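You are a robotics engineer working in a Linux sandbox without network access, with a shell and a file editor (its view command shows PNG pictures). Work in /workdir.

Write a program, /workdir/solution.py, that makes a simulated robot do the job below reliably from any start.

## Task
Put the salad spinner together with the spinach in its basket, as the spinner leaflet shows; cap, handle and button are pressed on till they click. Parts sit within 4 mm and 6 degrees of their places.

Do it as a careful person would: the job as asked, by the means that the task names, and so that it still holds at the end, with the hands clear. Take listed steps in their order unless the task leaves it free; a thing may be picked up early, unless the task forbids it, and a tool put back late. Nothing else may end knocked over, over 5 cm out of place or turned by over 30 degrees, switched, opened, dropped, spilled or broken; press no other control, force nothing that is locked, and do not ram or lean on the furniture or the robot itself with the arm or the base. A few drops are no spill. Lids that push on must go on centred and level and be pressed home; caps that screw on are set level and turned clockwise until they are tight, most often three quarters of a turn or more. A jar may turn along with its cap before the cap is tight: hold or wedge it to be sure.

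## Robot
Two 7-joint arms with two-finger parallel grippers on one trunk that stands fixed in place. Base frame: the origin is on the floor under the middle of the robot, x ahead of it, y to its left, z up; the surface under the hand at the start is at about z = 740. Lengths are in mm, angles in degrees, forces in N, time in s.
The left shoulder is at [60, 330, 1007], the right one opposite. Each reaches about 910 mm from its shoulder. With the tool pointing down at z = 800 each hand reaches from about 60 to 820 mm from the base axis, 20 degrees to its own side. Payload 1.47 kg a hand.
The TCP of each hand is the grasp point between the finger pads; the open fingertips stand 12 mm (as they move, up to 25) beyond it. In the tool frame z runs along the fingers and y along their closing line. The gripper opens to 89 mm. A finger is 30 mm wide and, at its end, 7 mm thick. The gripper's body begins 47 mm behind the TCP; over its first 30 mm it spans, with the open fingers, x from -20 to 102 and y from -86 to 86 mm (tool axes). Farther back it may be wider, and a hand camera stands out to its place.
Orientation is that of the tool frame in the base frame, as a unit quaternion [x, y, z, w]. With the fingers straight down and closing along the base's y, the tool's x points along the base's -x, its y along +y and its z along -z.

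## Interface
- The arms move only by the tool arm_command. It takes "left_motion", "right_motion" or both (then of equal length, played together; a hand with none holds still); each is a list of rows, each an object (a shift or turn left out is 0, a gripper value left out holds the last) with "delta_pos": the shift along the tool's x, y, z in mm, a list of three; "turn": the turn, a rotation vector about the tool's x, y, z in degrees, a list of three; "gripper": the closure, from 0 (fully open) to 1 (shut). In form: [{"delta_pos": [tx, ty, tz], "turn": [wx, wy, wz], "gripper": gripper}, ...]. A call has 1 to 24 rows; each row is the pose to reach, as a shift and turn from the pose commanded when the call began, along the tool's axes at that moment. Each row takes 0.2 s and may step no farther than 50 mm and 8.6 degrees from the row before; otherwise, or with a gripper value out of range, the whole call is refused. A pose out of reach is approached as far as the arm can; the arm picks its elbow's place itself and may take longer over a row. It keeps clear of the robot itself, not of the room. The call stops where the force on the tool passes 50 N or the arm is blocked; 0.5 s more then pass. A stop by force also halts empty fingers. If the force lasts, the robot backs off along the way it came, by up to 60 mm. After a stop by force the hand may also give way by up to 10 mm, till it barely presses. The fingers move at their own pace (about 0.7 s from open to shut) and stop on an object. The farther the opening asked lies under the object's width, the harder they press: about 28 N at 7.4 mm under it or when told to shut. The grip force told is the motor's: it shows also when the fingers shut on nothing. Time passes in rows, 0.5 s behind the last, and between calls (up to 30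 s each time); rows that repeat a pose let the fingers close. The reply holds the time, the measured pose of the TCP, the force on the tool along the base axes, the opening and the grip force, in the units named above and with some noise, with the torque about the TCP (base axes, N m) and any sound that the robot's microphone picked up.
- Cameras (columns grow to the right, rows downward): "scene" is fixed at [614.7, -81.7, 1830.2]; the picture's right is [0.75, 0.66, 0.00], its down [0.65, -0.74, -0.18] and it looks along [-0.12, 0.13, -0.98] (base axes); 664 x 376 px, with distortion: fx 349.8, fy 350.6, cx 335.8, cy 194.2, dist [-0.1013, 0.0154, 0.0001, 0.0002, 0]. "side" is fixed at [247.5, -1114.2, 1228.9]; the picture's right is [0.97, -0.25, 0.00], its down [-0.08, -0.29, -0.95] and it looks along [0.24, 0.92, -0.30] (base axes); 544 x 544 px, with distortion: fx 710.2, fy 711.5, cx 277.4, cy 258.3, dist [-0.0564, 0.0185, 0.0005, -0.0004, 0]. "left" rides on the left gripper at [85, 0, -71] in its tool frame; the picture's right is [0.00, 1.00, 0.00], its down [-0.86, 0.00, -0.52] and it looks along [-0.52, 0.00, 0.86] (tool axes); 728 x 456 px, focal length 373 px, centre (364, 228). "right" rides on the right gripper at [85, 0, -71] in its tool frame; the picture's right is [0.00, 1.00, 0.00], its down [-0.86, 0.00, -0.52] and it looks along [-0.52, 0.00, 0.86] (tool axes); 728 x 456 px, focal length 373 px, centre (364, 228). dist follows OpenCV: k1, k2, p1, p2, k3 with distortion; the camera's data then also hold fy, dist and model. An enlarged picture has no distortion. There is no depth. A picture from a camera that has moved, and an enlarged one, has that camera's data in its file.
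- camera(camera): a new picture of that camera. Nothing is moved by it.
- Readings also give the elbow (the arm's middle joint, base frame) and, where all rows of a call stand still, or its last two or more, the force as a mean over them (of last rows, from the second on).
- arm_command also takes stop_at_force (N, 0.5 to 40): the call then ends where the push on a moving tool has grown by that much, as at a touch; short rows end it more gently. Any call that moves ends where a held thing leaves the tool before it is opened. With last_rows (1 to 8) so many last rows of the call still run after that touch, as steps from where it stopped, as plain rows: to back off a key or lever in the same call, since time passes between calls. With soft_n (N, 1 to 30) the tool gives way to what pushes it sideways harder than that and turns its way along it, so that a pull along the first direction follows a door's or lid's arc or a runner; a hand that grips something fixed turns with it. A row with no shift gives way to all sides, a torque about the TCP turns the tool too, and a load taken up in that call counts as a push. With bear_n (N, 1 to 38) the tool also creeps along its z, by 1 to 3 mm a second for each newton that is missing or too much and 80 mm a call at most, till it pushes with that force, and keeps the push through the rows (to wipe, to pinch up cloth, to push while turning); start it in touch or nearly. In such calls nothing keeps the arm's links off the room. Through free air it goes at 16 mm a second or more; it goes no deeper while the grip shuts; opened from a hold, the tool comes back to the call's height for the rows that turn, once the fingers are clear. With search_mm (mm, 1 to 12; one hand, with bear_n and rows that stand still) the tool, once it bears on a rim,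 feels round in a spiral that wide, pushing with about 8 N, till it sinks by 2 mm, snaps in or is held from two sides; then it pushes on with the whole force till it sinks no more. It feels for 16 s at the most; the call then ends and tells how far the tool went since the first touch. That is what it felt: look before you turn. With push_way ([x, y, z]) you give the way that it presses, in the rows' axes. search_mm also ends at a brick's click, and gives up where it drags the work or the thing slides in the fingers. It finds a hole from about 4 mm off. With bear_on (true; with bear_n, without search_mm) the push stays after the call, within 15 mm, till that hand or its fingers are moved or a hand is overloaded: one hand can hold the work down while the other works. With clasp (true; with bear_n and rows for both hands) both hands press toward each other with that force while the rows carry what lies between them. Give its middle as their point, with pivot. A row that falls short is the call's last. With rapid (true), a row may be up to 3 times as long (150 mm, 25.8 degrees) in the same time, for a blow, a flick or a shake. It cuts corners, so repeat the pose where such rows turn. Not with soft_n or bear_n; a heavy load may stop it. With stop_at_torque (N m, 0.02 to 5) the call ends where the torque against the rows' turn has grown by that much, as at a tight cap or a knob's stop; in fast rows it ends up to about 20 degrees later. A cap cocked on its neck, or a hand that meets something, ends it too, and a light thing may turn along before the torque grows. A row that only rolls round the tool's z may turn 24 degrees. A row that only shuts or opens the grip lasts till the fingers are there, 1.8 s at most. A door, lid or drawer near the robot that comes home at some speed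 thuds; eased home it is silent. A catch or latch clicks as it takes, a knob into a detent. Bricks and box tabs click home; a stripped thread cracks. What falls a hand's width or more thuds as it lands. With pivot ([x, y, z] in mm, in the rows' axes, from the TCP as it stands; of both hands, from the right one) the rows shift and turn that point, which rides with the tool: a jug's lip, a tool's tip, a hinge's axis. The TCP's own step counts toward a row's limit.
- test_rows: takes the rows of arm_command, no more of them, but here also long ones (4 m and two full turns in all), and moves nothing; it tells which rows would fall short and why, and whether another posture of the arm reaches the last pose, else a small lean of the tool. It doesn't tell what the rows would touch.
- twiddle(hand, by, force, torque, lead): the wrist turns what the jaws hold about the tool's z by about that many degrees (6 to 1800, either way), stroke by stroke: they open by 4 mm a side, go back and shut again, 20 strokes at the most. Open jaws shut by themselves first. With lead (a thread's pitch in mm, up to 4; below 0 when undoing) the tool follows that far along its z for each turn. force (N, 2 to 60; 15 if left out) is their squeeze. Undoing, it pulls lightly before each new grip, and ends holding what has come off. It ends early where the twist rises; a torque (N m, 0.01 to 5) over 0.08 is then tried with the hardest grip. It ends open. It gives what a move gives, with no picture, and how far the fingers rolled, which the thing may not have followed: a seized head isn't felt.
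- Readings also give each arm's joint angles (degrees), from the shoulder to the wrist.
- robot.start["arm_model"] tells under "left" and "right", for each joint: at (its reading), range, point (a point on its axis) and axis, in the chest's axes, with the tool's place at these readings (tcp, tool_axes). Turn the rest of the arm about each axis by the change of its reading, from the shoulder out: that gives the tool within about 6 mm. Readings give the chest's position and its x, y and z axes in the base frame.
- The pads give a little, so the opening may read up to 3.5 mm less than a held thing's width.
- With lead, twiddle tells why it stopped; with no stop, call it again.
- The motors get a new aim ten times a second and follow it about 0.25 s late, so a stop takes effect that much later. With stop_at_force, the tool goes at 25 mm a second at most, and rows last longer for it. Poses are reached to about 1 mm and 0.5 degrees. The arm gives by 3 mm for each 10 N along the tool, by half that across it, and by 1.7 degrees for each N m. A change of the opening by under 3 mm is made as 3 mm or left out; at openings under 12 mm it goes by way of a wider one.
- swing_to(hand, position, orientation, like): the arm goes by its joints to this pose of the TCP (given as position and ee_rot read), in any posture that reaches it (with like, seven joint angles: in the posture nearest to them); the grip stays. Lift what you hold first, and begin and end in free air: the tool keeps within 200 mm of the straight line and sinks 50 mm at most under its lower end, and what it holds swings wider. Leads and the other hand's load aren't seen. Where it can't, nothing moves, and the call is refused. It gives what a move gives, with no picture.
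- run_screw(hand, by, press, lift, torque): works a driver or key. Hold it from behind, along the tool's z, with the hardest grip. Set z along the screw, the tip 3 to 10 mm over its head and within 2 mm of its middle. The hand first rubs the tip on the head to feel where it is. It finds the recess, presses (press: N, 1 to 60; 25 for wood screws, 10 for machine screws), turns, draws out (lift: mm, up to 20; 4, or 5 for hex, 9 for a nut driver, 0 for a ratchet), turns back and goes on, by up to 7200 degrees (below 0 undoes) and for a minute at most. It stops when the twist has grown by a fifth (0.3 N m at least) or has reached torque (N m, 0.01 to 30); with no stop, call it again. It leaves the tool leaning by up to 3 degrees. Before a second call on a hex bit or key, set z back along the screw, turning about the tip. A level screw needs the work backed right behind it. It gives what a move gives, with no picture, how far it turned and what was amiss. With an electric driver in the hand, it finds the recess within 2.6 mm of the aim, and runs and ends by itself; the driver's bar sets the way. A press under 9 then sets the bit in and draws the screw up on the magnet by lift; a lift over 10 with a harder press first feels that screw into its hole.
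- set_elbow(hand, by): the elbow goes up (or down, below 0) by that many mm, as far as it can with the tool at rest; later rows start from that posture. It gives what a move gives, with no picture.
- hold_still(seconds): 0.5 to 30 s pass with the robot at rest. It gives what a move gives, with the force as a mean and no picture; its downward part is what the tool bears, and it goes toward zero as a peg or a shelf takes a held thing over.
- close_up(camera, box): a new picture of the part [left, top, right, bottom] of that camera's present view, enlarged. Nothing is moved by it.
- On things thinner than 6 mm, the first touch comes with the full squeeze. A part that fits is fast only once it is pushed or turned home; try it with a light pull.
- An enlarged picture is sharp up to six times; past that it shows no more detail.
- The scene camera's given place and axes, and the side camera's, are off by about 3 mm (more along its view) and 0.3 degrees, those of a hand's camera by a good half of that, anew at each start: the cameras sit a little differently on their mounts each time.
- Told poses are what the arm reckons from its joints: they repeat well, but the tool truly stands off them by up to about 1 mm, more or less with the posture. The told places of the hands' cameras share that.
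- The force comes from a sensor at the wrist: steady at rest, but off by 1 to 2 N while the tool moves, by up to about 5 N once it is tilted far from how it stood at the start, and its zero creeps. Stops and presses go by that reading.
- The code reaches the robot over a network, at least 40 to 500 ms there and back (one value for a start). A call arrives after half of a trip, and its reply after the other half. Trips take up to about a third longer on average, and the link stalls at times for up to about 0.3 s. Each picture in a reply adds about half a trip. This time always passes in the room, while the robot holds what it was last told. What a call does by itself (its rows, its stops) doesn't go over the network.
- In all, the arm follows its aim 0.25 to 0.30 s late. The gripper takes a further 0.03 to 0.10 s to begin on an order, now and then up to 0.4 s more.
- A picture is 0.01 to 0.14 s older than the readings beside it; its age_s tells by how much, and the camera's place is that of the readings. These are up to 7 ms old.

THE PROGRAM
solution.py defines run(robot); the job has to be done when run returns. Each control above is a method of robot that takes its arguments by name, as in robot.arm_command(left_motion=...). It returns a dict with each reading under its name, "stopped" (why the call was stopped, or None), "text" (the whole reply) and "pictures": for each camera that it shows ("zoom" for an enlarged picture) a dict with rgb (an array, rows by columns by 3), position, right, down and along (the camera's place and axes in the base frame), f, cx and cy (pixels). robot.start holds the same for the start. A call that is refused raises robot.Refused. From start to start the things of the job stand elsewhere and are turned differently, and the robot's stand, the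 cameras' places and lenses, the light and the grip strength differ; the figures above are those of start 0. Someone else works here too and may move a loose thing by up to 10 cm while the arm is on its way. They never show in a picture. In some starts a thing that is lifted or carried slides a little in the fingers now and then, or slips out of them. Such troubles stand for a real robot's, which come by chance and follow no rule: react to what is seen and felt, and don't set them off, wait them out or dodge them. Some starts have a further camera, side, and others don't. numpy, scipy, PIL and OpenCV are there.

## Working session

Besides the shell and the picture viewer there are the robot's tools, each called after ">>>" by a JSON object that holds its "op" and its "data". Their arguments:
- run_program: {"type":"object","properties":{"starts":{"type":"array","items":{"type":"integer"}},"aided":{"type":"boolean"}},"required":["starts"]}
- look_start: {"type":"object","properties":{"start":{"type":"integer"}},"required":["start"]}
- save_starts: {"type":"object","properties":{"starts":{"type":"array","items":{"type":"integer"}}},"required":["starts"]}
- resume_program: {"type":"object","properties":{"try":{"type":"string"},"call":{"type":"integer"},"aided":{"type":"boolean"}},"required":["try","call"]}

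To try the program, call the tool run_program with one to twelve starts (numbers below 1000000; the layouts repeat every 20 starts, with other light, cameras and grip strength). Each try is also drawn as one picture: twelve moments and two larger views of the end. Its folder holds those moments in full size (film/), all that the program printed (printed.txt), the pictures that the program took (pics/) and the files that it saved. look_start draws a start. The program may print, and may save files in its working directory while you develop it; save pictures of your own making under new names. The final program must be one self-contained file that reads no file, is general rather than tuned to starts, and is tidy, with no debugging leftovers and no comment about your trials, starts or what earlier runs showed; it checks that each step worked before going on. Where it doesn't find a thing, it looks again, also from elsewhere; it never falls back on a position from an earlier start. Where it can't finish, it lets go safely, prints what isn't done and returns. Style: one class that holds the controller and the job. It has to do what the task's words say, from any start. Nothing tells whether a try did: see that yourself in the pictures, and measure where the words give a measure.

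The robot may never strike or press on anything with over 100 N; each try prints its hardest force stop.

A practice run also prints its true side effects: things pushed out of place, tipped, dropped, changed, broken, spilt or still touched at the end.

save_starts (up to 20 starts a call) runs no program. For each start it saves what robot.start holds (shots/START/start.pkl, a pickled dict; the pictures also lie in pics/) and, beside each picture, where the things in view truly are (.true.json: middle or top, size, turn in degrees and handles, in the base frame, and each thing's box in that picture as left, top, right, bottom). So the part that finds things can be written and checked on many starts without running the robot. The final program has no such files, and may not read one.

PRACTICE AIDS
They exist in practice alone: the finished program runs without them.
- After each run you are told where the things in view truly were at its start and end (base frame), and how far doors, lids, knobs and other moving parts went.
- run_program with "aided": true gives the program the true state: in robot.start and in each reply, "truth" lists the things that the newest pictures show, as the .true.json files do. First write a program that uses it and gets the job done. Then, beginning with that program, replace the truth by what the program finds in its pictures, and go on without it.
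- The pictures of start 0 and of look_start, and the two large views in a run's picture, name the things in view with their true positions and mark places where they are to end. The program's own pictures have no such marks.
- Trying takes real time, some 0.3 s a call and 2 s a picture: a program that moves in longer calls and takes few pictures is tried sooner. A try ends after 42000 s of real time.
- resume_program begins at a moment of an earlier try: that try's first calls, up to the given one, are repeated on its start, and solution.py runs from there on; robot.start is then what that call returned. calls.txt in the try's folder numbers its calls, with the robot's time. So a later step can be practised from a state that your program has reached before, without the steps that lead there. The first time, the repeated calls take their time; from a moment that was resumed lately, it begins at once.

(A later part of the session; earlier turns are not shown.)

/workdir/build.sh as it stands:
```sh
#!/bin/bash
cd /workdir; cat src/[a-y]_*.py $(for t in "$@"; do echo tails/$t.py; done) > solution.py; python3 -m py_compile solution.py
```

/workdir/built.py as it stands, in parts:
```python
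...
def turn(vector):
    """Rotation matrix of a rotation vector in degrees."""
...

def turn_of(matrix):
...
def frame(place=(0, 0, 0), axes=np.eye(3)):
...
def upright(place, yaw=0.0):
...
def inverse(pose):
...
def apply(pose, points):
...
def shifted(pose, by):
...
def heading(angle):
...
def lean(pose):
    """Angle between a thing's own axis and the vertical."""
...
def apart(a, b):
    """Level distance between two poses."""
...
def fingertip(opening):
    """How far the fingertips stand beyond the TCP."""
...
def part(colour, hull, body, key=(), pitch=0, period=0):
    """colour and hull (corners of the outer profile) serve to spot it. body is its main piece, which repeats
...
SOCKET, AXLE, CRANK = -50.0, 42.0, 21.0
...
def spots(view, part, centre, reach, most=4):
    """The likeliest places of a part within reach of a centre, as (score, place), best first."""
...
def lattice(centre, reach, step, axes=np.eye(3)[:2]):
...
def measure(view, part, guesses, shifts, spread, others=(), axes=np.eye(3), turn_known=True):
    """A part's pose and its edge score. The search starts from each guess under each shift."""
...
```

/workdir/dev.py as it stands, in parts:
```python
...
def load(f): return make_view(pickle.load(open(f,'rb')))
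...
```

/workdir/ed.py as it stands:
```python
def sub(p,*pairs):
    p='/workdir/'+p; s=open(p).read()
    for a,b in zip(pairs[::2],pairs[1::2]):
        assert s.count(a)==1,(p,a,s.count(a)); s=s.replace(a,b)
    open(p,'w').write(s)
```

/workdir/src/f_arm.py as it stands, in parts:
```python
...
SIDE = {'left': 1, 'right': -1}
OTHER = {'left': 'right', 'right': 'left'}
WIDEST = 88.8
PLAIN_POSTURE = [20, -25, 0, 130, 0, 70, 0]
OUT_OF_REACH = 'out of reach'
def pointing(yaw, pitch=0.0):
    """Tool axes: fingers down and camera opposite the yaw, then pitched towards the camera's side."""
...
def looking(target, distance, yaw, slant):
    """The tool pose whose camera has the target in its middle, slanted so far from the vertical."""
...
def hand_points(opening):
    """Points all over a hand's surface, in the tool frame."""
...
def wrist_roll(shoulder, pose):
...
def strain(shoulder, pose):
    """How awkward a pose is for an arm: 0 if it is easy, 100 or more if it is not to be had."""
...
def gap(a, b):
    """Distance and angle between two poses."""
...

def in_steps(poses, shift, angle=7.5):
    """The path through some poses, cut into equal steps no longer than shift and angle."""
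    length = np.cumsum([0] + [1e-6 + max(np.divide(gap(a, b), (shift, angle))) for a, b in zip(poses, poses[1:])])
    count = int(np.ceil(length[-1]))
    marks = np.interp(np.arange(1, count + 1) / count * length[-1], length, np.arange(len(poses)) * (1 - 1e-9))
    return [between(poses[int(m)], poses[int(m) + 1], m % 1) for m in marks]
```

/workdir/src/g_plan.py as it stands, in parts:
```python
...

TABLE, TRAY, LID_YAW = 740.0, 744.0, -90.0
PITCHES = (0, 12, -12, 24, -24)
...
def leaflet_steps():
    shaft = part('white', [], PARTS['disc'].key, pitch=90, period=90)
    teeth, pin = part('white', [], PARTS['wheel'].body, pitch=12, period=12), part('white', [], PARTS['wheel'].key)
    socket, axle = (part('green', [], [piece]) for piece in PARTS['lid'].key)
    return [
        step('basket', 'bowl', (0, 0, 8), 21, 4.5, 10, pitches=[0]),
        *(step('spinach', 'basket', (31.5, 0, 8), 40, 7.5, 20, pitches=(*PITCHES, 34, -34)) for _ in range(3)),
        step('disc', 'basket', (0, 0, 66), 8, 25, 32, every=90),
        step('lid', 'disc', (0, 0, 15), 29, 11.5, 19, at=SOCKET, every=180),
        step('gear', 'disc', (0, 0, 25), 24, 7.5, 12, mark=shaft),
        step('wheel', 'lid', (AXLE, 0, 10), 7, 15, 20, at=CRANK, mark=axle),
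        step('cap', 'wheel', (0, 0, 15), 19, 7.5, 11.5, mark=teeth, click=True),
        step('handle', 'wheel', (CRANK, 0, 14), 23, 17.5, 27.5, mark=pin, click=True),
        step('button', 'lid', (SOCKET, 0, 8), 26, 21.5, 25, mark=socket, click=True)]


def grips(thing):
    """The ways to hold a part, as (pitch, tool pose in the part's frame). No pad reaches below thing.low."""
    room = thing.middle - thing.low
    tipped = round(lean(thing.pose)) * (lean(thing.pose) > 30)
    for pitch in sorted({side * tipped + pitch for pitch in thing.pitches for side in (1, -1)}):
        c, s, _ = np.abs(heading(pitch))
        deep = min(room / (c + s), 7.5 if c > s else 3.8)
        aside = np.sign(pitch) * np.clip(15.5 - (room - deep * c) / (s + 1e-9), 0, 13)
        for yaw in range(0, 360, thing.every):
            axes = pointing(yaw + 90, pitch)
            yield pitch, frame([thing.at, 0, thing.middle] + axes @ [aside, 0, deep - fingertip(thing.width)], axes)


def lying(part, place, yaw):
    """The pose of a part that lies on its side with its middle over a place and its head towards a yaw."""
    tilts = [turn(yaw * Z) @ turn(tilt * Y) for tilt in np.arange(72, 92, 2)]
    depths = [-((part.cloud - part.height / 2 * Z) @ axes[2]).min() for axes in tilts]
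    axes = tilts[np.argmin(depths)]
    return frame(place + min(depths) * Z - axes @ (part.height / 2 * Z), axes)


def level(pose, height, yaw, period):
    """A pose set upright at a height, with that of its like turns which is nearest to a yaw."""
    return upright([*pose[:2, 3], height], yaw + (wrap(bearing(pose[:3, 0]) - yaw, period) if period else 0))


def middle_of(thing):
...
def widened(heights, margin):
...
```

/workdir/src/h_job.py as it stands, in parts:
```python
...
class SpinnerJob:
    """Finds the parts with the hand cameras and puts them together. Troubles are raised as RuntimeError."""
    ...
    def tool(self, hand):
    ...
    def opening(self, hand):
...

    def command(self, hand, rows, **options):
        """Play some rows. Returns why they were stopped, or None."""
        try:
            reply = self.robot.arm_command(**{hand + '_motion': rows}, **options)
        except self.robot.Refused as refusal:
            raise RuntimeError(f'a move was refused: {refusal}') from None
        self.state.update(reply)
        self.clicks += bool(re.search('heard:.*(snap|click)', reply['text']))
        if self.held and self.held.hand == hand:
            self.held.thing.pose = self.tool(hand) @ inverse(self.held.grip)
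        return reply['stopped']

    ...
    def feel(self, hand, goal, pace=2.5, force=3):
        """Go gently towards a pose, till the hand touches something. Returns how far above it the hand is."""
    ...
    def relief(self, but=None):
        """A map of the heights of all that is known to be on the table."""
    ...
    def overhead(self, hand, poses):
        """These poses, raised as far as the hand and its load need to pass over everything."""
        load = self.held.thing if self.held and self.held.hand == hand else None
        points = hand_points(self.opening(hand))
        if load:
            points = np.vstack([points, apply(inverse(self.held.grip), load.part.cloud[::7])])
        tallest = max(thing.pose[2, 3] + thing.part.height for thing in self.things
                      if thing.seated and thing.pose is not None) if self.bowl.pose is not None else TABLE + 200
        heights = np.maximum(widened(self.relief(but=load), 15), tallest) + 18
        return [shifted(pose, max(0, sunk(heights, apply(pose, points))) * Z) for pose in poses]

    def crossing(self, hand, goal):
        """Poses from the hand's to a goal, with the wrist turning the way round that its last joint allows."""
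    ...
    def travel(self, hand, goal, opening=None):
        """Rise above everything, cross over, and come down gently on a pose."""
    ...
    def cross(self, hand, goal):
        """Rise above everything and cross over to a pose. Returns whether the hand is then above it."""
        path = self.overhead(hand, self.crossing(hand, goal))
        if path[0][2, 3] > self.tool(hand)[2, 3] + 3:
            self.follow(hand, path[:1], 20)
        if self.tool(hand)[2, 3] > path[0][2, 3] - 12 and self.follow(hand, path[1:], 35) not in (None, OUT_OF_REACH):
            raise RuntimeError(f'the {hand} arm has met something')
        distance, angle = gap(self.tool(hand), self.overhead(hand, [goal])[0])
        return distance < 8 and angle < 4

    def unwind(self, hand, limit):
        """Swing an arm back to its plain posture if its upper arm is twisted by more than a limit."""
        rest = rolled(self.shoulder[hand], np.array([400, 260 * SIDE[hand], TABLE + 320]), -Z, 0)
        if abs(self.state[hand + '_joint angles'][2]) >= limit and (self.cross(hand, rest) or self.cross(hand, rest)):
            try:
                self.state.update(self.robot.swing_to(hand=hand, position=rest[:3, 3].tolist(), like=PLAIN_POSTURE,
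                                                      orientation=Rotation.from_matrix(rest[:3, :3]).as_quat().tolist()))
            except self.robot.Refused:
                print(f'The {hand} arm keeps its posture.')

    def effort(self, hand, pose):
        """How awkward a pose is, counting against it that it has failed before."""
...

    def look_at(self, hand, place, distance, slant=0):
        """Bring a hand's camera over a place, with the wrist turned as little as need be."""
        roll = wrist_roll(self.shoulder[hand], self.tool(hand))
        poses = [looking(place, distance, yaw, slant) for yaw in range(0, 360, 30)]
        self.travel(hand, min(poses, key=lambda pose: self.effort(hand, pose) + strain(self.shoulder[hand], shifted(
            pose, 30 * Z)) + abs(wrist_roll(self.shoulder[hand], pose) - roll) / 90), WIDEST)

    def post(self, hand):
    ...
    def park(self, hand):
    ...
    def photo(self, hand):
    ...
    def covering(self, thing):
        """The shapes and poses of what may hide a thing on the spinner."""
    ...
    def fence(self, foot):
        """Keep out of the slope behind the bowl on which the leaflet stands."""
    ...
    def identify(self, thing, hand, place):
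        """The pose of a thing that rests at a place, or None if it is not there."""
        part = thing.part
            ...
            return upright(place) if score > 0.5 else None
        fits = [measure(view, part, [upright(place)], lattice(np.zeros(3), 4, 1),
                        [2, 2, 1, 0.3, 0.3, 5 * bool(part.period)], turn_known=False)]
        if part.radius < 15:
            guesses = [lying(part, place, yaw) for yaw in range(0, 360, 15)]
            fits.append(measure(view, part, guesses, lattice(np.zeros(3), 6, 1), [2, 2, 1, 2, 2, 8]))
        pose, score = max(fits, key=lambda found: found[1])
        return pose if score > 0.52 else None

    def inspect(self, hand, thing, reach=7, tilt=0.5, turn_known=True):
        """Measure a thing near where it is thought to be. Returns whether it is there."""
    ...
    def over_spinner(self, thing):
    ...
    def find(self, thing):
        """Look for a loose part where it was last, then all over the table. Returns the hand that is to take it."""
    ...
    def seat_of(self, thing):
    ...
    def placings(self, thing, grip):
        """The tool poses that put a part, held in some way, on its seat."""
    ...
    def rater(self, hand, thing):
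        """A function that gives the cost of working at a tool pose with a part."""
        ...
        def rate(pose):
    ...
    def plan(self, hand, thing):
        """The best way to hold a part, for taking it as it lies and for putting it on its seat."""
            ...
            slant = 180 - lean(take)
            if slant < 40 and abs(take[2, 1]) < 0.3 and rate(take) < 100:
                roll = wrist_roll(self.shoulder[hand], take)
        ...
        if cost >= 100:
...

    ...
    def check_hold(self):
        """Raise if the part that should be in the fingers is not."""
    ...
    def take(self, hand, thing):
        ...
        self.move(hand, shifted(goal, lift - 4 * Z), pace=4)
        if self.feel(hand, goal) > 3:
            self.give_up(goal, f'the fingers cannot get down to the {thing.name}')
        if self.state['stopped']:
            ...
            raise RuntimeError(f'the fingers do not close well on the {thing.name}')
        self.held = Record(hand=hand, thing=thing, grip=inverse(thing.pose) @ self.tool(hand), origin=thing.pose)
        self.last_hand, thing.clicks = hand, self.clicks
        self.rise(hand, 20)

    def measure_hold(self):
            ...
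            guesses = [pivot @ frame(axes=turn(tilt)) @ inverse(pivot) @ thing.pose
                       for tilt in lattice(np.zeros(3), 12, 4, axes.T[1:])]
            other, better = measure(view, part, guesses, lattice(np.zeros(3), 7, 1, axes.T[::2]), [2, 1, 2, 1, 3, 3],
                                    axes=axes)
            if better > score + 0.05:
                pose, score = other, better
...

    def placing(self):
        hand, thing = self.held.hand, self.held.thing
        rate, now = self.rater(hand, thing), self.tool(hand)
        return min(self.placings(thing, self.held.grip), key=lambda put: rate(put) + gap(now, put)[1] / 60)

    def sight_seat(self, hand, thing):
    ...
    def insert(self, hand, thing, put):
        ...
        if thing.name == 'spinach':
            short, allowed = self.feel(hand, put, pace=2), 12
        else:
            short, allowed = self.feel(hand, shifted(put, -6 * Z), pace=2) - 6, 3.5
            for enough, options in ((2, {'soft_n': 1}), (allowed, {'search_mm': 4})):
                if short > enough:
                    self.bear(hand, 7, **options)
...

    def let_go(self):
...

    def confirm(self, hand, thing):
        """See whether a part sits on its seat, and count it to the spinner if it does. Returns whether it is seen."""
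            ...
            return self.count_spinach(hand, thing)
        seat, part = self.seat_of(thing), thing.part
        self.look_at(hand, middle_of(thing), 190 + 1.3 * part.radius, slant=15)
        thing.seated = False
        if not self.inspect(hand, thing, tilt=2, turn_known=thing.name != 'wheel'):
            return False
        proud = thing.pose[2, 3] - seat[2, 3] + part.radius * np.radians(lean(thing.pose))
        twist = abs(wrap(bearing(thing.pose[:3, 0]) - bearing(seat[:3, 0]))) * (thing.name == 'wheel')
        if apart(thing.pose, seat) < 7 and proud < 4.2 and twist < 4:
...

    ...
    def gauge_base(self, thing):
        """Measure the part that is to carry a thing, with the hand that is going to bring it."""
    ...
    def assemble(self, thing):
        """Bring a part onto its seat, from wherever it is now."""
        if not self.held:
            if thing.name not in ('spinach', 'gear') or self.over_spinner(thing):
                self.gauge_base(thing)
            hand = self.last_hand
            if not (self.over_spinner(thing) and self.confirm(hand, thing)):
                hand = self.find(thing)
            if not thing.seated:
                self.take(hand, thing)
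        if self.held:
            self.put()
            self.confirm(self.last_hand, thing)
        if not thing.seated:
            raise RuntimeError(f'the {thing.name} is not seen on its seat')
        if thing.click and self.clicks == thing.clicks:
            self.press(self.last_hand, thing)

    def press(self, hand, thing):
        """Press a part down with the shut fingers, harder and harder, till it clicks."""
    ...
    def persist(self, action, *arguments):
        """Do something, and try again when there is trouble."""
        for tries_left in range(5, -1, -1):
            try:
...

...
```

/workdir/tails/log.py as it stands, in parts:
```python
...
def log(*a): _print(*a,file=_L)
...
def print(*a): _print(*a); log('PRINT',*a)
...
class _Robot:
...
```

```bash
cd /workdir
python3 - <<'E'
from ed import sub
sub('src/g_plan.py',
"(0, 0, 8), 21, 4.5, 10, pitches=[0])","(0, 0, 8), 21, 3.8, 10, pitches=[0])",
"(0, 0, 25), 24, 7.5, 12, mark=shaft)","(0, 0, 25), 24, 1.5, 9, mark=shaft)",
"(AXLE, 0, 10), 7, 15, 20, at","(AXLE, 0, 10), 7, 14, 20, at",
"(0, 0, 15), 19, 7.5, 11.5, mark","(0, 0, 15), 19, 1.5, 9, mark",
"(SOCKET, 0, 8), 26, 21.5, 25, mark","(SOCKET, 0, 12), 26, 16.5, 24, mark",
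"7.5 if c > s else 3.8)","7.5 if c > s else thing.width / 2 - 2.5)",
'''def lying(part, place, yaw):
    """The pose of a part that lies on its side with its middle over a place and its head towards a yaw."""
    tilts = [turn(yaw * Z) @ turn(tilt * Y) for tilt in np.arange(72, 92, 2)]
    depths = [-((part.cloud - part.height / 2 * Z) @ axes[2]).min() for axes in tilts]
    axes = tilts[np.argmin(depths)]
    return frame(place + min(depths) * Z - axes @ (part.height / 2 * Z), axes)
''','''def resting(part, place, tilt, yaw):
    """The pose of a part that rests with its middle over a place, tilted towards a yaw."""
    axes = turn(yaw * Z) @ turn(tilt * Y)
    depth = -((part.cloud - part.height / 2 * Z) @ axes[2]).min()
    return frame(place + depth * Z - axes @ (part.height / 2 * Z), axes)


def tumbled(part, place):
    """The ways in which a part may lie at a place when it does not stand upright."""
    def height(tilt):
        return apply(resting(part, place, tilt, 0), part.height / 2 * Z)[2]

    tilts = [8, 16, 24, 32, 40] if part.radius > 15 else [15, 30, min(range(72, 92, 2), key=height)]
    return [resting(part, place, tilt, yaw) for tilt in tilts for yaw in range(0, 360, 15 if tilt > 20 else 30)]
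''')
sub('src/h_job.py',
'''        load = self.held.thing if self.held and self.held.hand == hand else None
        points = hand_points(self.opening(hand))
        if load:
            points = np.vstack([points, apply(inverse(self.held.grip), load.part.cloud[::7])])
        tallest = max(thing.pose[2, 3] + thing.part.height for thing in self.things
                      if thing.seated and thing.pose is not None) if self.bowl.pose is not None else TABLE + 200
        heights = np.maximum(widened(self.relief(but=load), 15), tallest) + 18
        return''','''        load, points = self.load(hand), hand_points(self.opening(hand))
        if load:
            points, floor = np.vstack([points, apply(inverse(self.held.grip), load.part.cloud[::7])]), TRAY + 5
        elif self.bowl.pose is None:
            floor = TABLE + 200
        else:
            floor = max(thing.pose[2, 3] + thing.part.height for thing in self.things if thing.seated)
        heights = np.maximum(widened(self.relief(but=load), 15), floor) + 18
        return''',
'''    def command(self, hand, rows''','''    def load(self, hand):
        return self.held.thing if self.held and self.held.hand == hand else None

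    def command(self, hand, rows''',
'''        if self.held and self.held.hand == hand:
            self.held.thing.pose''','''        if self.load(hand):
            self.held.thing.pose''',
'''        path = self.overhead(hand, self.crossing(hand, goal))
        if path[0][2, 3] > self.tool(hand)[2, 3] + 3:
            self.follow(hand, path[:1], 20)
        if self.tool(hand)[2, 3] > path[0][2, 3] - 12 and self.follow(hand, path[1:], 35) not in (None, OUT_OF_REACH):
            raise RuntimeError(f'the {hand} arm has met something')
        distance, angle = gap(self.tool(hand), self.overhead(hand, [goal])[0])
        return distance < 8 and angle < 4
''','''        path, pace = self.crossing(hand, goal), 35
        if self.load(hand):
            low = [shifted(pose, min(0, path[0][2, 3] - pose[2, 3]) * Z) for pose in path[:-1]]
            path, pace = ramped(self.overhead(hand, [*low, goal])), 25
        else:
            path = self.overhead(hand, path)
        if path[0][2, 3] > self.tool(hand)[2, 3] + 3:
            self.follow(hand, path[:1], 20)
        if self.tool(hand)[2, 3] > path[0][2, 3] - 12 and self.follow(hand, path[1:], pace) not in (None, OUT_OF_REACH):
            raise RuntimeError(f'the {hand} arm has met something')
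        distance, angle = gap(self.tool(hand), path[-1])
        return distance < 8 and angle < 4
''',
'''        """Rise above everything and cross over to a pose. Returns whether the hand is then above it."""''',
'''        """Cross over to a pose, with a load as low as may be. Returns whether the hand is then above that pose."""''',
'''        if abs(self.state[hand + '_joint angles'][2]) >= limit and (self.cross(hand, rest) or self.cross(hand, rest)):
            try:
                self.state.update(self.robot.swing_to(hand=hand, position=rest[:3, 3].tolist(), like=PLAIN_POSTURE,
                                                      orientation=Rotation.from_matrix(rest[:3, :3]).as_quat().tolist()))
''','''        if abs(self.state[hand + '_joint angles'][2]) < limit:
            return
        if self.cross(hand, rest) or self.cross(hand, rest) or self.tool(hand)[2, 3] > TABLE + 200:
            quaternion = Rotation.from_matrix(rest[:3, :3]).as_quat()
            try:
                self.state.update(self.robot.swing_to(hand=hand, position=rest[:3, 3].tolist(),
                                                      orientation=quaternion.tolist(), like=PLAIN_POSTURE))
''',
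'''        if self.feel(hand, goal) > 3:
''','''        if self.feel(hand, goal) > max(3, RIM + 1 - apply(goal, fingertip(thing.width) * Z)[2]):
''',
'''        self.held = Record(hand=hand, thing=thing, grip=inverse(thing.pose) @ self.tool(hand), origin=thing.pose)
''','''        self.held = Record(hand=hand, thing=thing, grip=inverse(thing.pose) @ self.tool(hand), origin=thing.pose,
                           tries=0)
''',
'''                       for tilt in lattice(np.zeros(3), 12, 4, axes.T[1:])]
            other, better = measure(view, part, guesses, lattice(np.zeros(3), 7, 1, axes.T[::2]), [2, 1, 2, 1, 3, 3],
                                    axes=axes)
''','''                       for tilt in lattice(np.zeros(3), 24, 3, axes.T[1:2])]
            other, better = measure(view, part, guesses, lattice(np.zeros(3), 14, 1, axes.T[::2]),
                                    [2, 1, 2, 2, 3, spin], axes=axes)
''',
'''        hand, thing = self.held.hand, self.held.thing
        for _ in range(4):
''','''        hand, thing = self.held.hand, self.held.thing
        self.held.tries += 1
        for _ in range(4):
''',
'''            short, allowed = self.feel(hand, put, pace=2), 12
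''','''            short, allowed = self.feel(hand, put, pace=2), 20
''',
'''            for enough, options in ((2, {'soft_n': 1}), (allowed, {'search_mm': 4})):
''','''            for enough, options in ((2.5, {'soft_n': 1}), (allowed, {'search_mm': 4}))[:self.held.tries]:
''',
'''        seat, part = self.seat_of(thing), thing.part
        self.look_at(hand, middle_of(thing), 190 + 1.3 * part.radius, slant=15)
        thing.seated = False
        if not self.inspect(hand, thing, tilt=2, turn_known=thing.name != 'wheel'):
            return False
''','''        seat, part = self.seat_of(thing), thing.part
        thing.pose, thing.seated, last = seat, False, thing.pose
        self.look_at(hand, middle_of(thing), 190 + 1.3 * part.radius, slant=15)
        if not self.inspect(hand, thing, tilt=2, turn_known=False):
            thing.pose = last
            return False
''',
'''        if not self.held:
            if thing.name not in ('spinach', 'gear') or self.over_spinner(thing):
                self.gauge_base(thing)
            hand = self.last_hand
            if not (self.over_spinner(thing) and self.confirm(hand, thing)):
                hand = self.find(thing)
''','''        if self.held and self.held.tries >= 2:
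            self.put_back()
        if not self.held:
            hand, fallen = self.last_hand, thing.clicks is not None and apart(thing.pose, self.bowl.pose) < 130
            if not (fallen and (self.confirm(hand, thing) or self.search_spinner(hand, thing))):
                if thing.name not in ('spinach', 'gear'):
                    self.gauge_base(thing)
                hand = self.find(thing)
''',
'''            self.press(self.last_hand, thing)

    def press(self, hand, thing):''','''            self.press(thing)

    def press(self, thing):''',
'''        roll = wrist_roll(self.shoulder[hand], self.tool(hand))
        goal = min((frame(place, pointing(yaw)) for yaw in range(0, 360, 30)),
                   key=lambda pose: self.effort(hand, pose) + abs(wrist_roll(self.shoulder[hand], pose) - roll) / 90)
        self.travel''','''        hand, goal = min(((hand, frame(place, pointing(yaw))) for hand in SIDE for yaw in range(0, 360, 30)),
                         key=lambda choice: self.detour(*choice) + 4 * (choice[0] != self.last_hand))
        self.park(OTHER[hand])
        self.travel''',
'''    def look_at(self, hand, place, distance, slant=0):
        """Bring a hand's camera over a place, with the wrist turned as little as need be."""
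        roll = wrist_roll(self.shoulder[hand], self.tool(hand))
        poses = [looking(place, distance, yaw, slant) for yaw in range(0, 360, 30)]
        self.travel(hand, min(poses, key=lambda pose: self.effort(hand, pose) + strain(self.shoulder[hand], shifted(
            pose, 30 * Z)) + abs(wrist_roll(self.shoulder[hand], pose) - roll) / 90), WIDEST)
''','''    def detour(self, hand, pose):
        """The cost of going to a pose: its effort, that of leaving it upwards, and the turn of the wrist."""
        shoulder = self.shoulder[hand]
        roll = wrist_roll(shoulder, pose) - wrist_roll(shoulder, self.tool(hand))
        return self.effort(hand, pose) + strain(shoulder, shifted(pose, 35 * Z)) + abs(roll) / 90

    def look_at(self, hand, place, distance, slant=0):
        """Bring a hand's camera over a place."""
        poses = [looking(place, distance, yaw, slant) for yaw in range(0, 360, 30)]
        self.travel(hand, min(poses, key=lambda pose: self.detour(hand, pose)), WIDEST)
''',
'''        if self.held:
            hand, goal = self.held.hand, self.held.origin @ self.held.grip
            self.travel(hand, shifted(goal, 30 * Z))
            self.feel(hand, shifted(goal, -3 * Z))
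            self.let_go()
''','''        if self.held:
            self.put_back()
''',
'''    def confirm(self, hand, thing):''','''    def put_back(self):
        hand, goal = self.held.hand, self.held.origin @ self.held.grip
        self.travel(hand, shifted(goal, 30 * Z))
        self.feel(hand, shifted(goal, -10 * Z))
        self.let_go()

    def confirm(self, hand, thing):''',
'''        fits = [measure(view, part, [upright(place)], lattice(np.zeros(3), 4, 1),
                        [2, 2, 1, 0.3, 0.3, 5 * bool(part.period)], turn_known=False)]
        if part.radius < 15:
            guesses = [lying(part, place, yaw) for yaw in range(0, 360, 15)]
            fits.append(measure(view, part, guesses, lattice(np.zeros(3), 6, 1), [2, 2, 1, 2, 2, 8]))
        pose, score = max(fits, key=lambda found: found[1])
        return pose if score > 0.52 else None
''','''        pose, score = pose_near(view, part, place, self.covering(thing), thing.name == 'handle' or thing.clicks is not None)
        return pose if score > 0.52 else None

    def search_spinner(self, hand, thing):
        """Look for a part that has fallen onto the spinner. Returns whether it is there."""
        if thing.name == 'spinach':
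            return False
        deck = [*self.bowl.pose[:2, 3], min(self.seat_of(thing)[2, 3], TABLE + 99)]
        self.look_at(hand, deck, 330)
        for score, place in spots(self.photo(hand), thing.part, deck, 80, most=2):
            pose = self.identify(thing, hand, place) if score > 0.15 else None
            if pose is not None:
                thing.pose = pose
                return True
        return False
''',
"for tries_left in range(5, -1, -1):","for tries_left in range(7, -1, -1):",
"if slant < 40 and abs(take[2, 1]) < 0.3 and rate(take) < 100:","if slant < 50 and rate(take) < 100:")
sub('src/g_plan.py',"TABLE, TRAY, LID_YAW = 740.0, 744.0, -90.0","TABLE, TRAY, RIM, LID_YAW = 740.0, 744.0, 752.0, -90.0",
'''def level(pose, height''','''def pose_near(view, part, place, others, may_lie):
    """The pose and edge score of a part that rests near a place, upright or else in any way."""
    fits = [measure(view, part, [upright(place)], lattice(np.zeros(3), 4, 1),
                    [2, 2, 1, 0.3, 0.3, 5 * bool(part.period)], others, turn_known=False)]
    if may_lie or fits[0][1] < 0.52:
        fits.append(measure(view, part, tumbled(part, place), lattice(np.zeros(3), 6, 1), [2, 2, 2, 3, 3, 8], others,
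                            turn_known=False))
    return max(fits, key=lambda found: found[1])


def level(pose, height''')
sub('src/f_arm.py','''def in_steps(''','''def ramped(poses, slope=2.0):
    """A level path, raised so that it never sinks and climbs no steeper than a slope."""
    places = np.array([pose[:3, 3] for pose in poses])
    distances = np.linalg.norm(places[:, None, :2] - places[:, :2], axis=2)
    heights = np.maximum.accumulate((places[:, 2] - slope * distances).max(1))
    return [shifted(pose, (height - pose[2, 3]) * Z) for pose, height in zip(poses, heights)]


def in_steps(''')
E
cat > tails/drop.py <<'E'

# ---- development: drops made on purpose, to practise the recovery
DROPS={'basket':1,'disc':1,'lid':1,'gear':1,'wheel':1,'cap':1,'handle':1,'button':1,'spinach':1}
SKIP_SPINACH=2
_follow=SpinnerJob.follow; _run=run
def follow(self,hand,path,pace,**o):
    t=self.load(hand)
    if t and pace==25 and DROPS.get(t.name,0)>0 and gap(self.tool(hand),path[-1])[0]>100:
        DROPS[t.name]-=1
        path=in_steps([self.tool(hand),*path],pace)[:24]; k=_D.rng.integers(max(1,len(path)//4),len(path))
        rows=[{'delta_pos':s[:3,3].tolist(),'turn':turn_of(s).tolist()} for s in [inverse(self.tool(hand))@p for p in path[:k+2]]]
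        for r in rows[k:]: r['gripper']=1-(t.width+12)/WIDEST
        at=(path[k]@inverse(self.held.grip))[:3,3]
        self.command(hand,rows); self.robot.hold_still(seconds=2)
        self.robot.camera(camera='scene')
        T=[q for q in _D.truth if q['name'].endswith(t.name)]
        log('DROP',t.name,'row',k,len(path),'from',at,'r %.0f'%np.linalg.norm((at-self.bowl.pose[:3,3])[:2]),[(q['centre'],'tilt',q['tilt'],'r %.0f'%np.linalg.norm((q['centre']-self.bowl.pose[:3,3])[:2])) for q in T])
        self.check_hold()
    return _follow(self,hand,path,pace,**o)
SpinnerJob.follow=follow
def run(robot):
    _D.job=j=SpinnerJob(_Robot(robot)); _D.rng=np.random.default_rng(int(robot.start['pictures']['scene']['rgb'].sum())); t0=time.process_time()
    del j.steps[1:1+SKIP_SPINACH]
    try: j.run()
    except Exception: print(traceback.format_exc()[-900:])
    log('cpu',time.process_time()-t0,'calls',_D.calls)
E
./build.sh log; cat > plans.py <<'E'
# offline: plan every part on every layout from the truth
import sys,glob,pickle,json,time
from dev import *
class R: pass
def job_for(d):
    r=R(); r.start=pickle.load(open(d+'/start.pkl','rb')); j=SpinnerJob(r); T={}
    for f in glob.glob(d+'/pics/*.true.json')+glob.glob(d+'/*.true.json'):
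        q=json.load(open(f)); q=q if isinstance(q,list) else q.get('things',q)
        for t in q: T[t['name'],tuple(t['centre'])]=t
    return j,list(T.values())
if __name__=='__main__':
  for d in sorted(glob.glob('shots/*'))[int(sys.argv[1]):int(sys.argv[2])]:
    j,T=job_for(d); out=[]
    b=[t for t in T if t['name'].endswith('bowl')][0]; j.bowl.pose=upright([*b['centre'][:2],TABLE],-90)
    for s in j.steps:
        c=[t for t in T if t['name'].endswith(s.name)]
        if not c: continue
        t=c[0]; T.remove(t); p=np.array([*t['centre'][:2],TRAY])
        s.pose=resting(s.part,p,84,t['yaw']*7) if s.name=='handle' else upright(p,t['yaw'])
    j.fence(max([j.bowl.pose[0,3]+155]+[t.pose[0,3]+t.part.radius+15 for t in j.steps if t.pose is not None and abs(t.pose[1,3]-j.bowl.pose[1,3])<290]))
    k=0
    for s in j.steps:
        if s.name=='spinach': s.seat=31.5*heading(120*k)+8*Z; k+=1
        if s.pose is not None:
            hand='left' if s.name in('basket','spinach','disc') else 'right'
            try:
                g=j.plan(hand,s); rate=j.rater(hand,s)
                out.append('%s %.0f/%.0f+%.0f'%(s.name[:3],180-lean(s.pose@g),rate(s.pose@g),min(rate(p) for p in j.placings(s,g))))
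            except RuntimeError: out.append(s.name+' FAIL')
        s.pose=j.seat_of(s); s.seated=True
    print(d[6:],j.bowl.pose[:2,3],*out,flush=True)
E
ls shots | head -30 | tr '\n' ' '; ls shots/$(ls shots | head -1) shots/$(ls shots | head -1)/pics; head -c 400 shots/$(ls shots | head -1)/pics/*scene.true.json; (python3 plans.py 0 10 > p1.txt & python3 plans.py 10 20 > p2.txt; wait; cat p1.txt p2.txt)
```

```text
0 1 10 11 12 13 14 15 16 17 18 19 2 3 4 5 6 7 8 9 shots/0:
pics
start.pkl

shots/0/pics:
000_left.json
000_left.png
000_left.true.json
000_right.json
000_right.png
000_right.true.json
000_scene.json
000_scene.png
000_scene.true.json
000_side.json
000_side.png
000_side.true.json
{"time_s": 0.0, "things": [{"name": "spinner bowl", "centre": [584.0, 96.0, 788.0], "size": [172.0, 172.0, 95.0], "yaw": -92.0, "tilt": 0, "foot_top_z": [740.0, 835.0], "box": [338, 174, 397, 233]}, {"name": "spinner basket", "centre": [614.0, 298.0, 780.0], "size": [148.0, 148.0, 72.0], "yaw": -90.0, "tilt": 0, "foot_top_z": [744.0, 816.0], "box": [393, 136, 442, 185]}, {"name": "bunch of fresh s0 [584.  96.] bas 0/0+1 spi 0/0+4 spi 0/0+4 spi 0/0+4 dis 0/0+0 lid 12/0+3 gea 0/0+3 whe 0/0+4 cap 0/0+1 han 0/0+0 but 12/0+1
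1 [579.  27.] bas 0/0+1 spi 0/0+4 spi 0/0+12 spi 0/0+12 dis 0/0+0 lid 0/0+1 gea 0/0+1 whe 0/0+4 cap 0/0+1 han 0/0+0 but 0/0+1
10 [571. -12.] bas 0/0+1 spi 0/0+4 spi 0/0+12 spi 0/0+12 dis 0/0+0 lid 0/0+1 gea 0/0+1 whe 12/0+0 cap 0/0+1 han 0/0+1 but 0/0+0
11 [602. -12.] bas 0/0+1 spi 0/2+4 spi 0/0+4 spi 0/0+4 dis 0/0+0 lid 0/0+1 gea 0/0+1 whe 0/0+4 cap 0/1+1 han 0/0+1 but 0/0+0
12 [451.  32.] bas 0/0+1 spi 0/0+4 spi 0/0+12 spi 0/0+12 dis 0/0+0 lid 0/0+1 gea 0/0+1 whe 12/0+0 cap 0/1+1 han 0/0+2 but 0/0+0
13 [632.  31.] bas 0/0+1 spi 0/0+4 spi 0/0+12 spi 0/0+12 dis 0/0+0 lid 12/0+2 gea 0/0+3 whe 0/0+4 cap 0/0+1 han 0/0+0 but 12/0+0
14 [590.  38.] bas 0/0+1 spi 0/0+4 spi 24/2+4 spi 0/0+4 dis 0/0+0 lid 0/0+2 gea 0/0+1 whe 12/0+0 cap 0/0+1 han 0/0+0 but 0/0+2
15 [458.  15.] bas 0/0+1 spi 0/0+4 spi 0/0+12 spi 0/0+12 dis 0/0+0 lid 0/0+1 gea 0/0+1 whe 12/0+0 cap 0/0+1 han 0/0+2 but 0/0+0
16 [461.  37.] bas 0/0+1 spi 0/0+4 spi 0/0+12 spi 0/0+12 dis 0/0+0 lid 0/0+0 gea 0/0+1 whe 0/0+4 cap 0/0+1 han 0/0+2 but 0/0+0
17 [429.  81.] bas 0/0+1 spi 0/0+4 spi 0/0+12 spi 0/0+12 dis 0/0+0 lid 0/0+0 gea 0/0+1 whe 0/0+4 cap 0/0+1 han 0/0+1 but 0/0+0
18 [609. -67.] bas 0/1+2 spi 24/0+8 spi 0/4+15 spi 0/0+12 dis 0/0+2 lid 0/0+0 gea 0/4+1 whe 0/0+4 cap 0/0+1 han 0/0+1 but 0/0+0
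19 [427.  81.] bas 0/0+1 spi 0/0+4 spi 0/0+12 spi 0/0+12 dis 0/0+0 lid 0/0+0 gea 0/0+1 whe 0/0+4 cap 0/0+1 han 0/0+0 but 0/0+0
2 [498.  76.] bas 0/0+1 spi 0/0+4 spi 0/0+4 spi 0/0+4 dis 0/0+0 lid 0/0+1 gea 0/0+1 whe 0/0+4 cap 0/0+1 han 0/0+1 but 0/0+0
3 [620.  25.] bas 0/0+1 spi 0/0+4 spi 0/0+12 spi 0/0+12 dis 0/0+0 lid 0/0+4 gea 0/0+2 whe 0/0+4 cap 0/0+1 han 0/0+1 but 12/0+0
4 [642. -23.] bas 0/0+3 spi 0/2+8 spi 0/0+16 spi 0/0+12 dis 0/0+3 lid 0/0+3 gea 0/0+1 whe 0/0+4 cap 0/0+1 han 0/0+0 but 0/0+3
5 [643.  36.] bas 0/0+1 spi 12/0+4 spi 0/0+13 spi 0/0+12 dis 0/0+0 lid 12/0+3 gea 0/0+5 whe 0/0+4 cap 0/1+2 han 0/0+0 but 12/0+2
6 [494. -16.] bas 0/0+1 spi 0/0+4 spi 0/0+4 spi 0/0+4 dis 0/0+0 lid 0/0+1 gea 0/0+1 whe 12/0+0 cap 0/1+1 han 0/0+1 but 0/0+0
7 [407. -25.] bas 0/0+1 spi 0/0+4 spi 0/0+12 spi 0/0+12 dis 0/0+0 lid 0/0+1 gea 0/0+1 whe 12/0+1 cap 0/0+1 han 0/0+3 but 0/0+0
8 [565. 113.] bas 0/0+1 spi 0/0+4 spi 0/0+12 spi 0/0+12 dis 0/0+0 lid 12/1+2 gea 0/0+3 whe 0/0+4 cap 0/0+1 han 0/0+0 but 12/0+0
9 [611.  83.] bas 0/0+1 spi 12/0+4 spi 0/0+12 spi 0/0+12 dis 0/0+0 lid 12/0+4 gea 12/0+1 whe 0/0+4 cap 0/0+2 han 0/0+0 but 12/0+2
```

```bash
cd /workdir && python3 - <<'E'
from ed import sub
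sub('tails/drop.py',"    del j.steps[1:1+SKIP_SPINACH]\n","    _a=j.assemble; j.assemble=lambda t: None if any(t is s for s in j.steps[1:1+SKIP_SPINACH]) else _a(t)\n")
E
./build.sh log drop
```

```text
(no output)
```

>>> {"op": "run_program", "data": {"starts": [5,7,8,9], "aided": true}}

```text
start 5: the program ran to its end; ended at 16 s after 7 calls; force stops 0; side effects: none; picture: runs/024_start5/film.png
truly, at the start (base frame, mm): spinner bowl middle [643.0, 36.0, 788.0], turned -94.0 degrees; spinner basket middle [708.0, 248.0, 780.0], turned -91.0 degrees; bunch of fresh spinach middle [776.0, 363.0, 764.0], turned -133.0 degrees; bunch of fresh spinach middle [684.0, 375.0, 764.0], turned -31.0 degrees; bunch of fresh spinach middle [526.0, 204.0, 764.0], turned -87.0 degrees; drive disc middle [576.0, 354.0, 765.0], turned -91.0 degrees; spinner lid middle [701.0, -198.0, 760.0], turned -90.0 degrees; small gear middle [706.0, -322.0, 752.0], turned -80.0 degrees; crank wheel middle [528.0, -136.0, 757.0], turned 105.0 degrees; axle cap middle [576.0, -307.0, 751.0], turned -47.0 degrees; crank handle middle [536.0, -295.0, 755.0], turned 78.0 degrees; brake button middle [626.0, -317.0, 759.0], turned 115.0 degrees; grey tray middle [648.0, -240.0, 745.0], turned -90.0 degrees
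truly, at the end (base frame, mm): spinner bowl middle [643.0, 36.0, 788.0], turned -94.0 degrees; spinner basket middle [708.0, 248.0, 780.0], turned -91.0 degrees; bunch of fresh spinach middle [776.0, 363.0, 764.0], turned -133.0 degrees; bunch of fresh spinach middle [684.0, 375.0, 764.0], turned -31.0 degrees; bunch of fresh spinach middle [526.0, 204.0, 764.0], turned -87.0 degrees; drive disc middle [576.0, 354.0, 765.0], turned -91.0 degrees; spinner lid middle [701.0, -198.0, 760.0], turned -90.0 degrees; small gear middle [706.0, -322.0, 752.0], turned -80.0 degrees; crank wheel middle [528.0, -136.0, 757.0], turned 105.0 degrees; axle cap middle [576.0, -307.0, 751.0], turned -47.0 degrees; crank handle middle [536.0, -295.0, 755.0], turned 78.0 degrees; brake button middle [626.0, -317.0, 759.0], turned 115.0 degrees; grey tray middle [648.0, -240.0, 745.0], turned -90.0 degrees; grey tray middle [643.0, 301.0, 745.0], turned -91.0 degrees
back (most recent call last):
  File "solution.py", line 1427, in run
    try: j.run()
         ~~~~~^^
  File "solution.py", line 1324, in run
    self.persist(self.survey)
    ~~~~~~~~~~~~^^^^^^^^^^^^^
  File "solution.py", line 1308, in persist
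    return action(*arguments)
  File "solution.py", line 902, in survey
    if not self.search(self.bowl, views, np.array([520, 0, TABLE]), 330):
           ~~~~~~~~~~~^^^^^^^^^^^^^^^^^^^^^^^^^^^^^^^^^^^^^^^^^^^^^^^^^^
  File "solution.py", line 924, in search
    pose = self.identify(thing, hand, place)
  File "solution.py", line 946, in identify
    pose, score = pose_near(view, part, place, self.covering(thing), thing.name == 'handle' or thing.clicks is not None)
                                                                                               ^^^^^^^^^^^^
AttributeError: 'types.SimpleNamespace' object has no attribute 'clicks'

start 7: the program ran to its end; ended at 14 s after 7 calls; force stops 0; side effects: none; picture: runs/024_start7/film.png
truly, at the start (base frame, mm): spinner bowl middle [407.0, -25.0, 788.0], turned 169.0 degrees; spinner basket middle [502.0, 197.0, 780.0], turned -88.0 degrees; bunch of fresh spinach middle [540.0, 345.0, 764.0], turned -88.0 degrees; bunch of fresh spinach middle [472.0, 324.0, 764.0], turned -28.0 degrees; bunch of fresh spinach middle [357.0, 169.0, 764.0], turned 81.0 degrees; drive disc middle [365.0, 298.0, 765.0], turned -88.0 degrees; spinner lid middle [501.0, -248.0, 760.0], turned -90.0 degrees; small gear middle [541.0, -389.0, 752.0], turned -168.0 degrees; crank wheel middle [338.0, -215.0, 757.0], turned -143.0 degrees; axle cap middle [501.0, -411.0, 751.0], turned 165.0 degrees; crank handle middle [321.0, -267.0, 755.0], turned 101.0 degrees; brake button middle [358.0, -416.0, 759.0], turned 49.0 degrees; grey tray middle [448.0, -290.0, 745.0], turned -90.0 degrees; spinner leaflet middle [742.0, 12.0, 873.0], turned -92.0 degrees; grey tray middle [434.0, 247.0, 745.0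], turned -88.0 degrees
truly, at the end (base frame, mm): spinner bowl middle [407.0, -25.0, 788.0], turned 169.0 degrees; spinner basket middle [502.0, 197.0, 780.0], turned -88.0 degrees; bunch of fresh spinach middle [540.0, 345.0, 764.0], turned -88.0 degrees; bunch of fresh spinach middle [472.0, 324.0, 764.0], turned -28.0 degrees; bunch of fresh spinach middle [357.0, 169.0, 764.0], turned 81.0 degrees; drive disc middle [365.0, 298.0, 765.0], turned -88.0 degrees; spinner lid middle [501.0, -248.0, 760.0], turned -90.0 degrees; small gear middle [541.0, -389.0, 752.0], turned -168.0 degrees; crank wheel middle [338.0, -215.0, 757.0], turned -143.0 degrees; axle cap middle [501.0, -411.0, 751.0], turned 165.0 degrees; crank handle middle [321.0, -267.0, 755.0], turned 101.0 degrees; brake button middle [358.0, -416.0, 759.0], turned 49.0 degrees; grey tray middle [448.0, -290.0, 745.0], turned -90.0 degrees; grey tray middle [434.0, 247.0, 745.0], turned -88.0 degrees; spinner leaflet middle [742.0, 12.0, 873.0], turned -92.0 degrees
back (most recent call last):
  File "solution.py", line 1427, in run
    try: j.run()
         ~~~~~^^
  File "solution.py", line 1324, in run
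    self.persist(self.survey)
    ~~~~~~~~~~~~^^^^^^^^^^^^^
  File "solution.py", line 1308, in persist
    return action(*arguments)
  File "solution.py", line 902, in survey
    if not self.search(self.bowl, views, np.array([520, 0, TABLE]), 330):
           ~~~~~~~~~~~^^^^^^^^^^^^^^^^^^^^^^^^^^^^^^^^^^^^^^^^^^^^^^^^^^
  File "solution.py", line 924, in search
    pose = self.identify(thing, hand, place)
  File "solution.py", line 946, in identify
    pose, score = pose_near(view, part, place, self.covering(thing), thing.name == 'handle' or thing.clicks is not None)
                                                                                               ^^^^^^^^^^^^
AttributeError: 'types.SimpleNamespace' object has no attribute 'clicks'

start 8: the program ran to its end; ended at 14 s after 7 calls; force stops 0; side effects: none; picture: runs/024_start8/film.png
truly, at the start (base frame, mm): spinner bowl middle [565.0, 113.0, 788.0], turned -89.0 degrees; spinner basket middle [614.0, 348.0, 780.0], turned -90.0 degrees; bunch of fresh spinach middle [674.0, 520.0, 764.0], turned -17.0 degrees; bunch of fresh spinach middle [588.0, 475.0, 764.0], turned -30.0 degrees; bunch of fresh spinach middle [468.0, 330.0, 764.0], turned -77.0 degrees; drive disc middle [480.0, 452.0, 765.0], turned -90.0 degrees; spinner lid middle [597.0, -103.0, 760.0], turned -89.0 degrees; small gear middle [635.0, -220.0, 752.0], turned -57.0 degrees; crank wheel middle [451.0, -37.0, 757.0], turned 68.0 degrees; axle cap middle [547.0, -261.0, 751.0], turned -24.0 degrees; crank handle middle [464.0, -139.0, 755.0], turned 133.0 degrees; brake button middle [451.0, -276.0, 759.0], turned 58.0 degrees; grey tray middle [544.0, -146.0, 745.0], turned -89.0 degrees; grey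 tray middle [548.0, 400.0, 745.0], turned -90.0 degrees
truly, at the end (base frame, mm): spinner bowl middle [565.0, 113.0, 788.0], turned -89.0 degrees; spinner basket middle [614.0, 348.0, 780.0], turned -90.0 degrees; bunch of fresh spinach middle [674.0, 520.0, 764.0], turned -17.0 degrees; bunch of fresh spinach middle [588.0, 475.0, 764.0], turned -30.0 degrees; bunch of fresh spinach middle [468.0, 330.0, 764.0], turned -77.0 degrees; drive disc middle [480.0, 452.0, 765.0], turned -90.0 degrees; spinner lid middle [597.0, -103.0, 760.0], turned -89.0 degrees; small gear middle [635.0, -220.0, 752.0], turned -57.0 degrees; crank wheel middle [451.0, -37.0, 757.0], turned 68.0 degrees; axle cap middle [547.0, -261.0, 751.0], turned -24.0 degrees; crank handle middle [464.0, -139.0, 755.0], turned 133.0 degrees; brake button middle [451.0, -276.0, 759.0], turned 58.0 degrees; grey tray middle [544.0, -146.0, 745.0], turned -89.0 degrees; grey tray middle [548.0, 400.0, 745.0], turned -90.0 degrees; spinner leaflet middle [818.0, 94.0, 873.0], turned -91.0 degrees
back (most recent call last):
  File "solution.py", line 1427, in run
    try: j.run()
         ~~~~~^^
  File "solution.py", line 1324, in run
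    self.persist(self.survey)
    ~~~~~~~~~~~~^^^^^^^^^^^^^
  File "solution.py", line 1308, in persist
    return action(*arguments)
  File "solution.py", line 902, in survey
    if not self.search(self.bowl, views, np.array([520, 0, TABLE]), 330):
           ~~~~~~~~~~~^^^^^^^^^^^^^^^^^^^^^^^^^^^^^^^^^^^^^^^^^^^^^^^^^^
  File "solution.py", line 924, in search
    pose = self.identify(thing, hand, place)
  File "solution.py", line 946, in identify
    pose, score = pose_near(view, part, place, self.covering(thing), thing.name == 'handle' or thing.clicks is not None)
                                                                                               ^^^^^^^^^^^^
AttributeError: 'types.SimpleNamespace' object has no attribute 'clicks'

start 9: the program ran to its end; ended at 15 s after 7 calls; force stops 0; side effects: none; picture: runs/024_start9/film.png
truly, at the start (base frame, mm): spinner bowl middle [611.0, 83.0, 788.0], turned -95.0 degrees; spinner basket middle [714.0, 298.0, 780.0], turned -90.0 degrees; bunch of fresh spinach middle [759.0, 461.0, 764.0], turned 106.0 degrees; bunch of fresh spinach middle [688.0, 425.0, 764.0], turned -30.0 degrees; bunch of fresh spinach middle [597.0, 256.0, 764.0], turned 143.0 degrees; drive disc middle [580.0, 402.0, 765.0], turned -90.0 degrees; spinner lid middle [678.0, -142.0, 760.0], turned -88.0 degrees; small gear middle [751.0, -292.0, 752.0], turned -6.0 degrees; crank wheel middle [524.0, -110.0, 757.0], turned -48.0 degrees; axle cap middle [636.0, -289.0, 751.0], turned 121.0 degrees; crank handle middle [518.0, -201.0, 755.0], turned -53.0 degrees; brake button middle [571.0, -289.0, 759.0], turned -88.0 degrees
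truly, at the end (base frame, mm): spinner bowl middle [611.0, 83.0, 788.0], turned -95.0 degrees; spinner basket middle [714.0, 298.0, 780.0], turned -90.0 degrees; bunch of fresh spinach middle [759.0, 461.0, 764.0], turned 106.0 degrees; bunch of fresh spinach middle [688.0, 425.0, 764.0], turned -30.0 degrees; bunch of fresh spinach middle [597.0, 256.0, 764.0], turned 143.0 degrees; drive disc middle [580.0, 402.0, 765.0], turned -90.0 degrees; spinner lid middle [678.0, -142.0, 760.0], turned -88.0 degrees; small gear middle [751.0, -292.0, 752.0], turned -6.0 degrees; crank wheel middle [524.0, -110.0, 757.0], turned -48.0 degrees; axle cap middle [636.0, -289.0, 751.0], turned 121.0 degrees; crank handle middle [518.0, -201.0, 755.0], turned -53.0 degrees; brake button middle [571.0, -289.0, 759.0], turned -88.0 degrees; grey tray middle [627.0, -186.0, 745.0], turned -88.0 degrees; grey tray middle [648.0, 350.0, 745.0], turned -90.0 degrees
back (most recent call last):
  File "solution.py", line 1427, in run
    try: j.run()
         ~~~~~^^
  File "solution.py", line 1324, in run
    self.persist(self.survey)
    ~~~~~~~~~~~~^^^^^^^^^^^^^
  File "solution.py", line 1308, in persist
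    return action(*arguments)
  File "solution.py", line 902, in survey
    if not self.search(self.bowl, views, np.array([520, 0, TABLE]), 330):
           ~~~~~~~~~~~^^^^^^^^^^^^^^^^^^^^^^^^^^^^^^^^^^^^^^^^^^^^^^^^^^
  File "solution.py", line 924, in search
    pose = self.identify(thing, hand, place)
  File "solution.py", line 946, in identify
    pose, score = pose_near(view, part, place, self.covering(thing), thing.name == 'handle' or thing.clicks is not None)
                                                                                               ^^^^^^^^^^^^
AttributeError: 'types.SimpleNamespace' object has no attribute 'clicks'
```

```bash
cd /workdir; for d in runs/024*; do echo $d; grep -E "^(DROP|DONE|NOTDONE|PRINT)" $d/log.txt | grep -v slipped | cut -c1-170; done
```

```text
runs/024_start5
PRINT back (most recent call last):
runs/024_start7
PRINT back (most recent call last):
runs/024_start8
PRINT back (most recent call last):
runs/024_start9
PRINT back (most recent call last):
```

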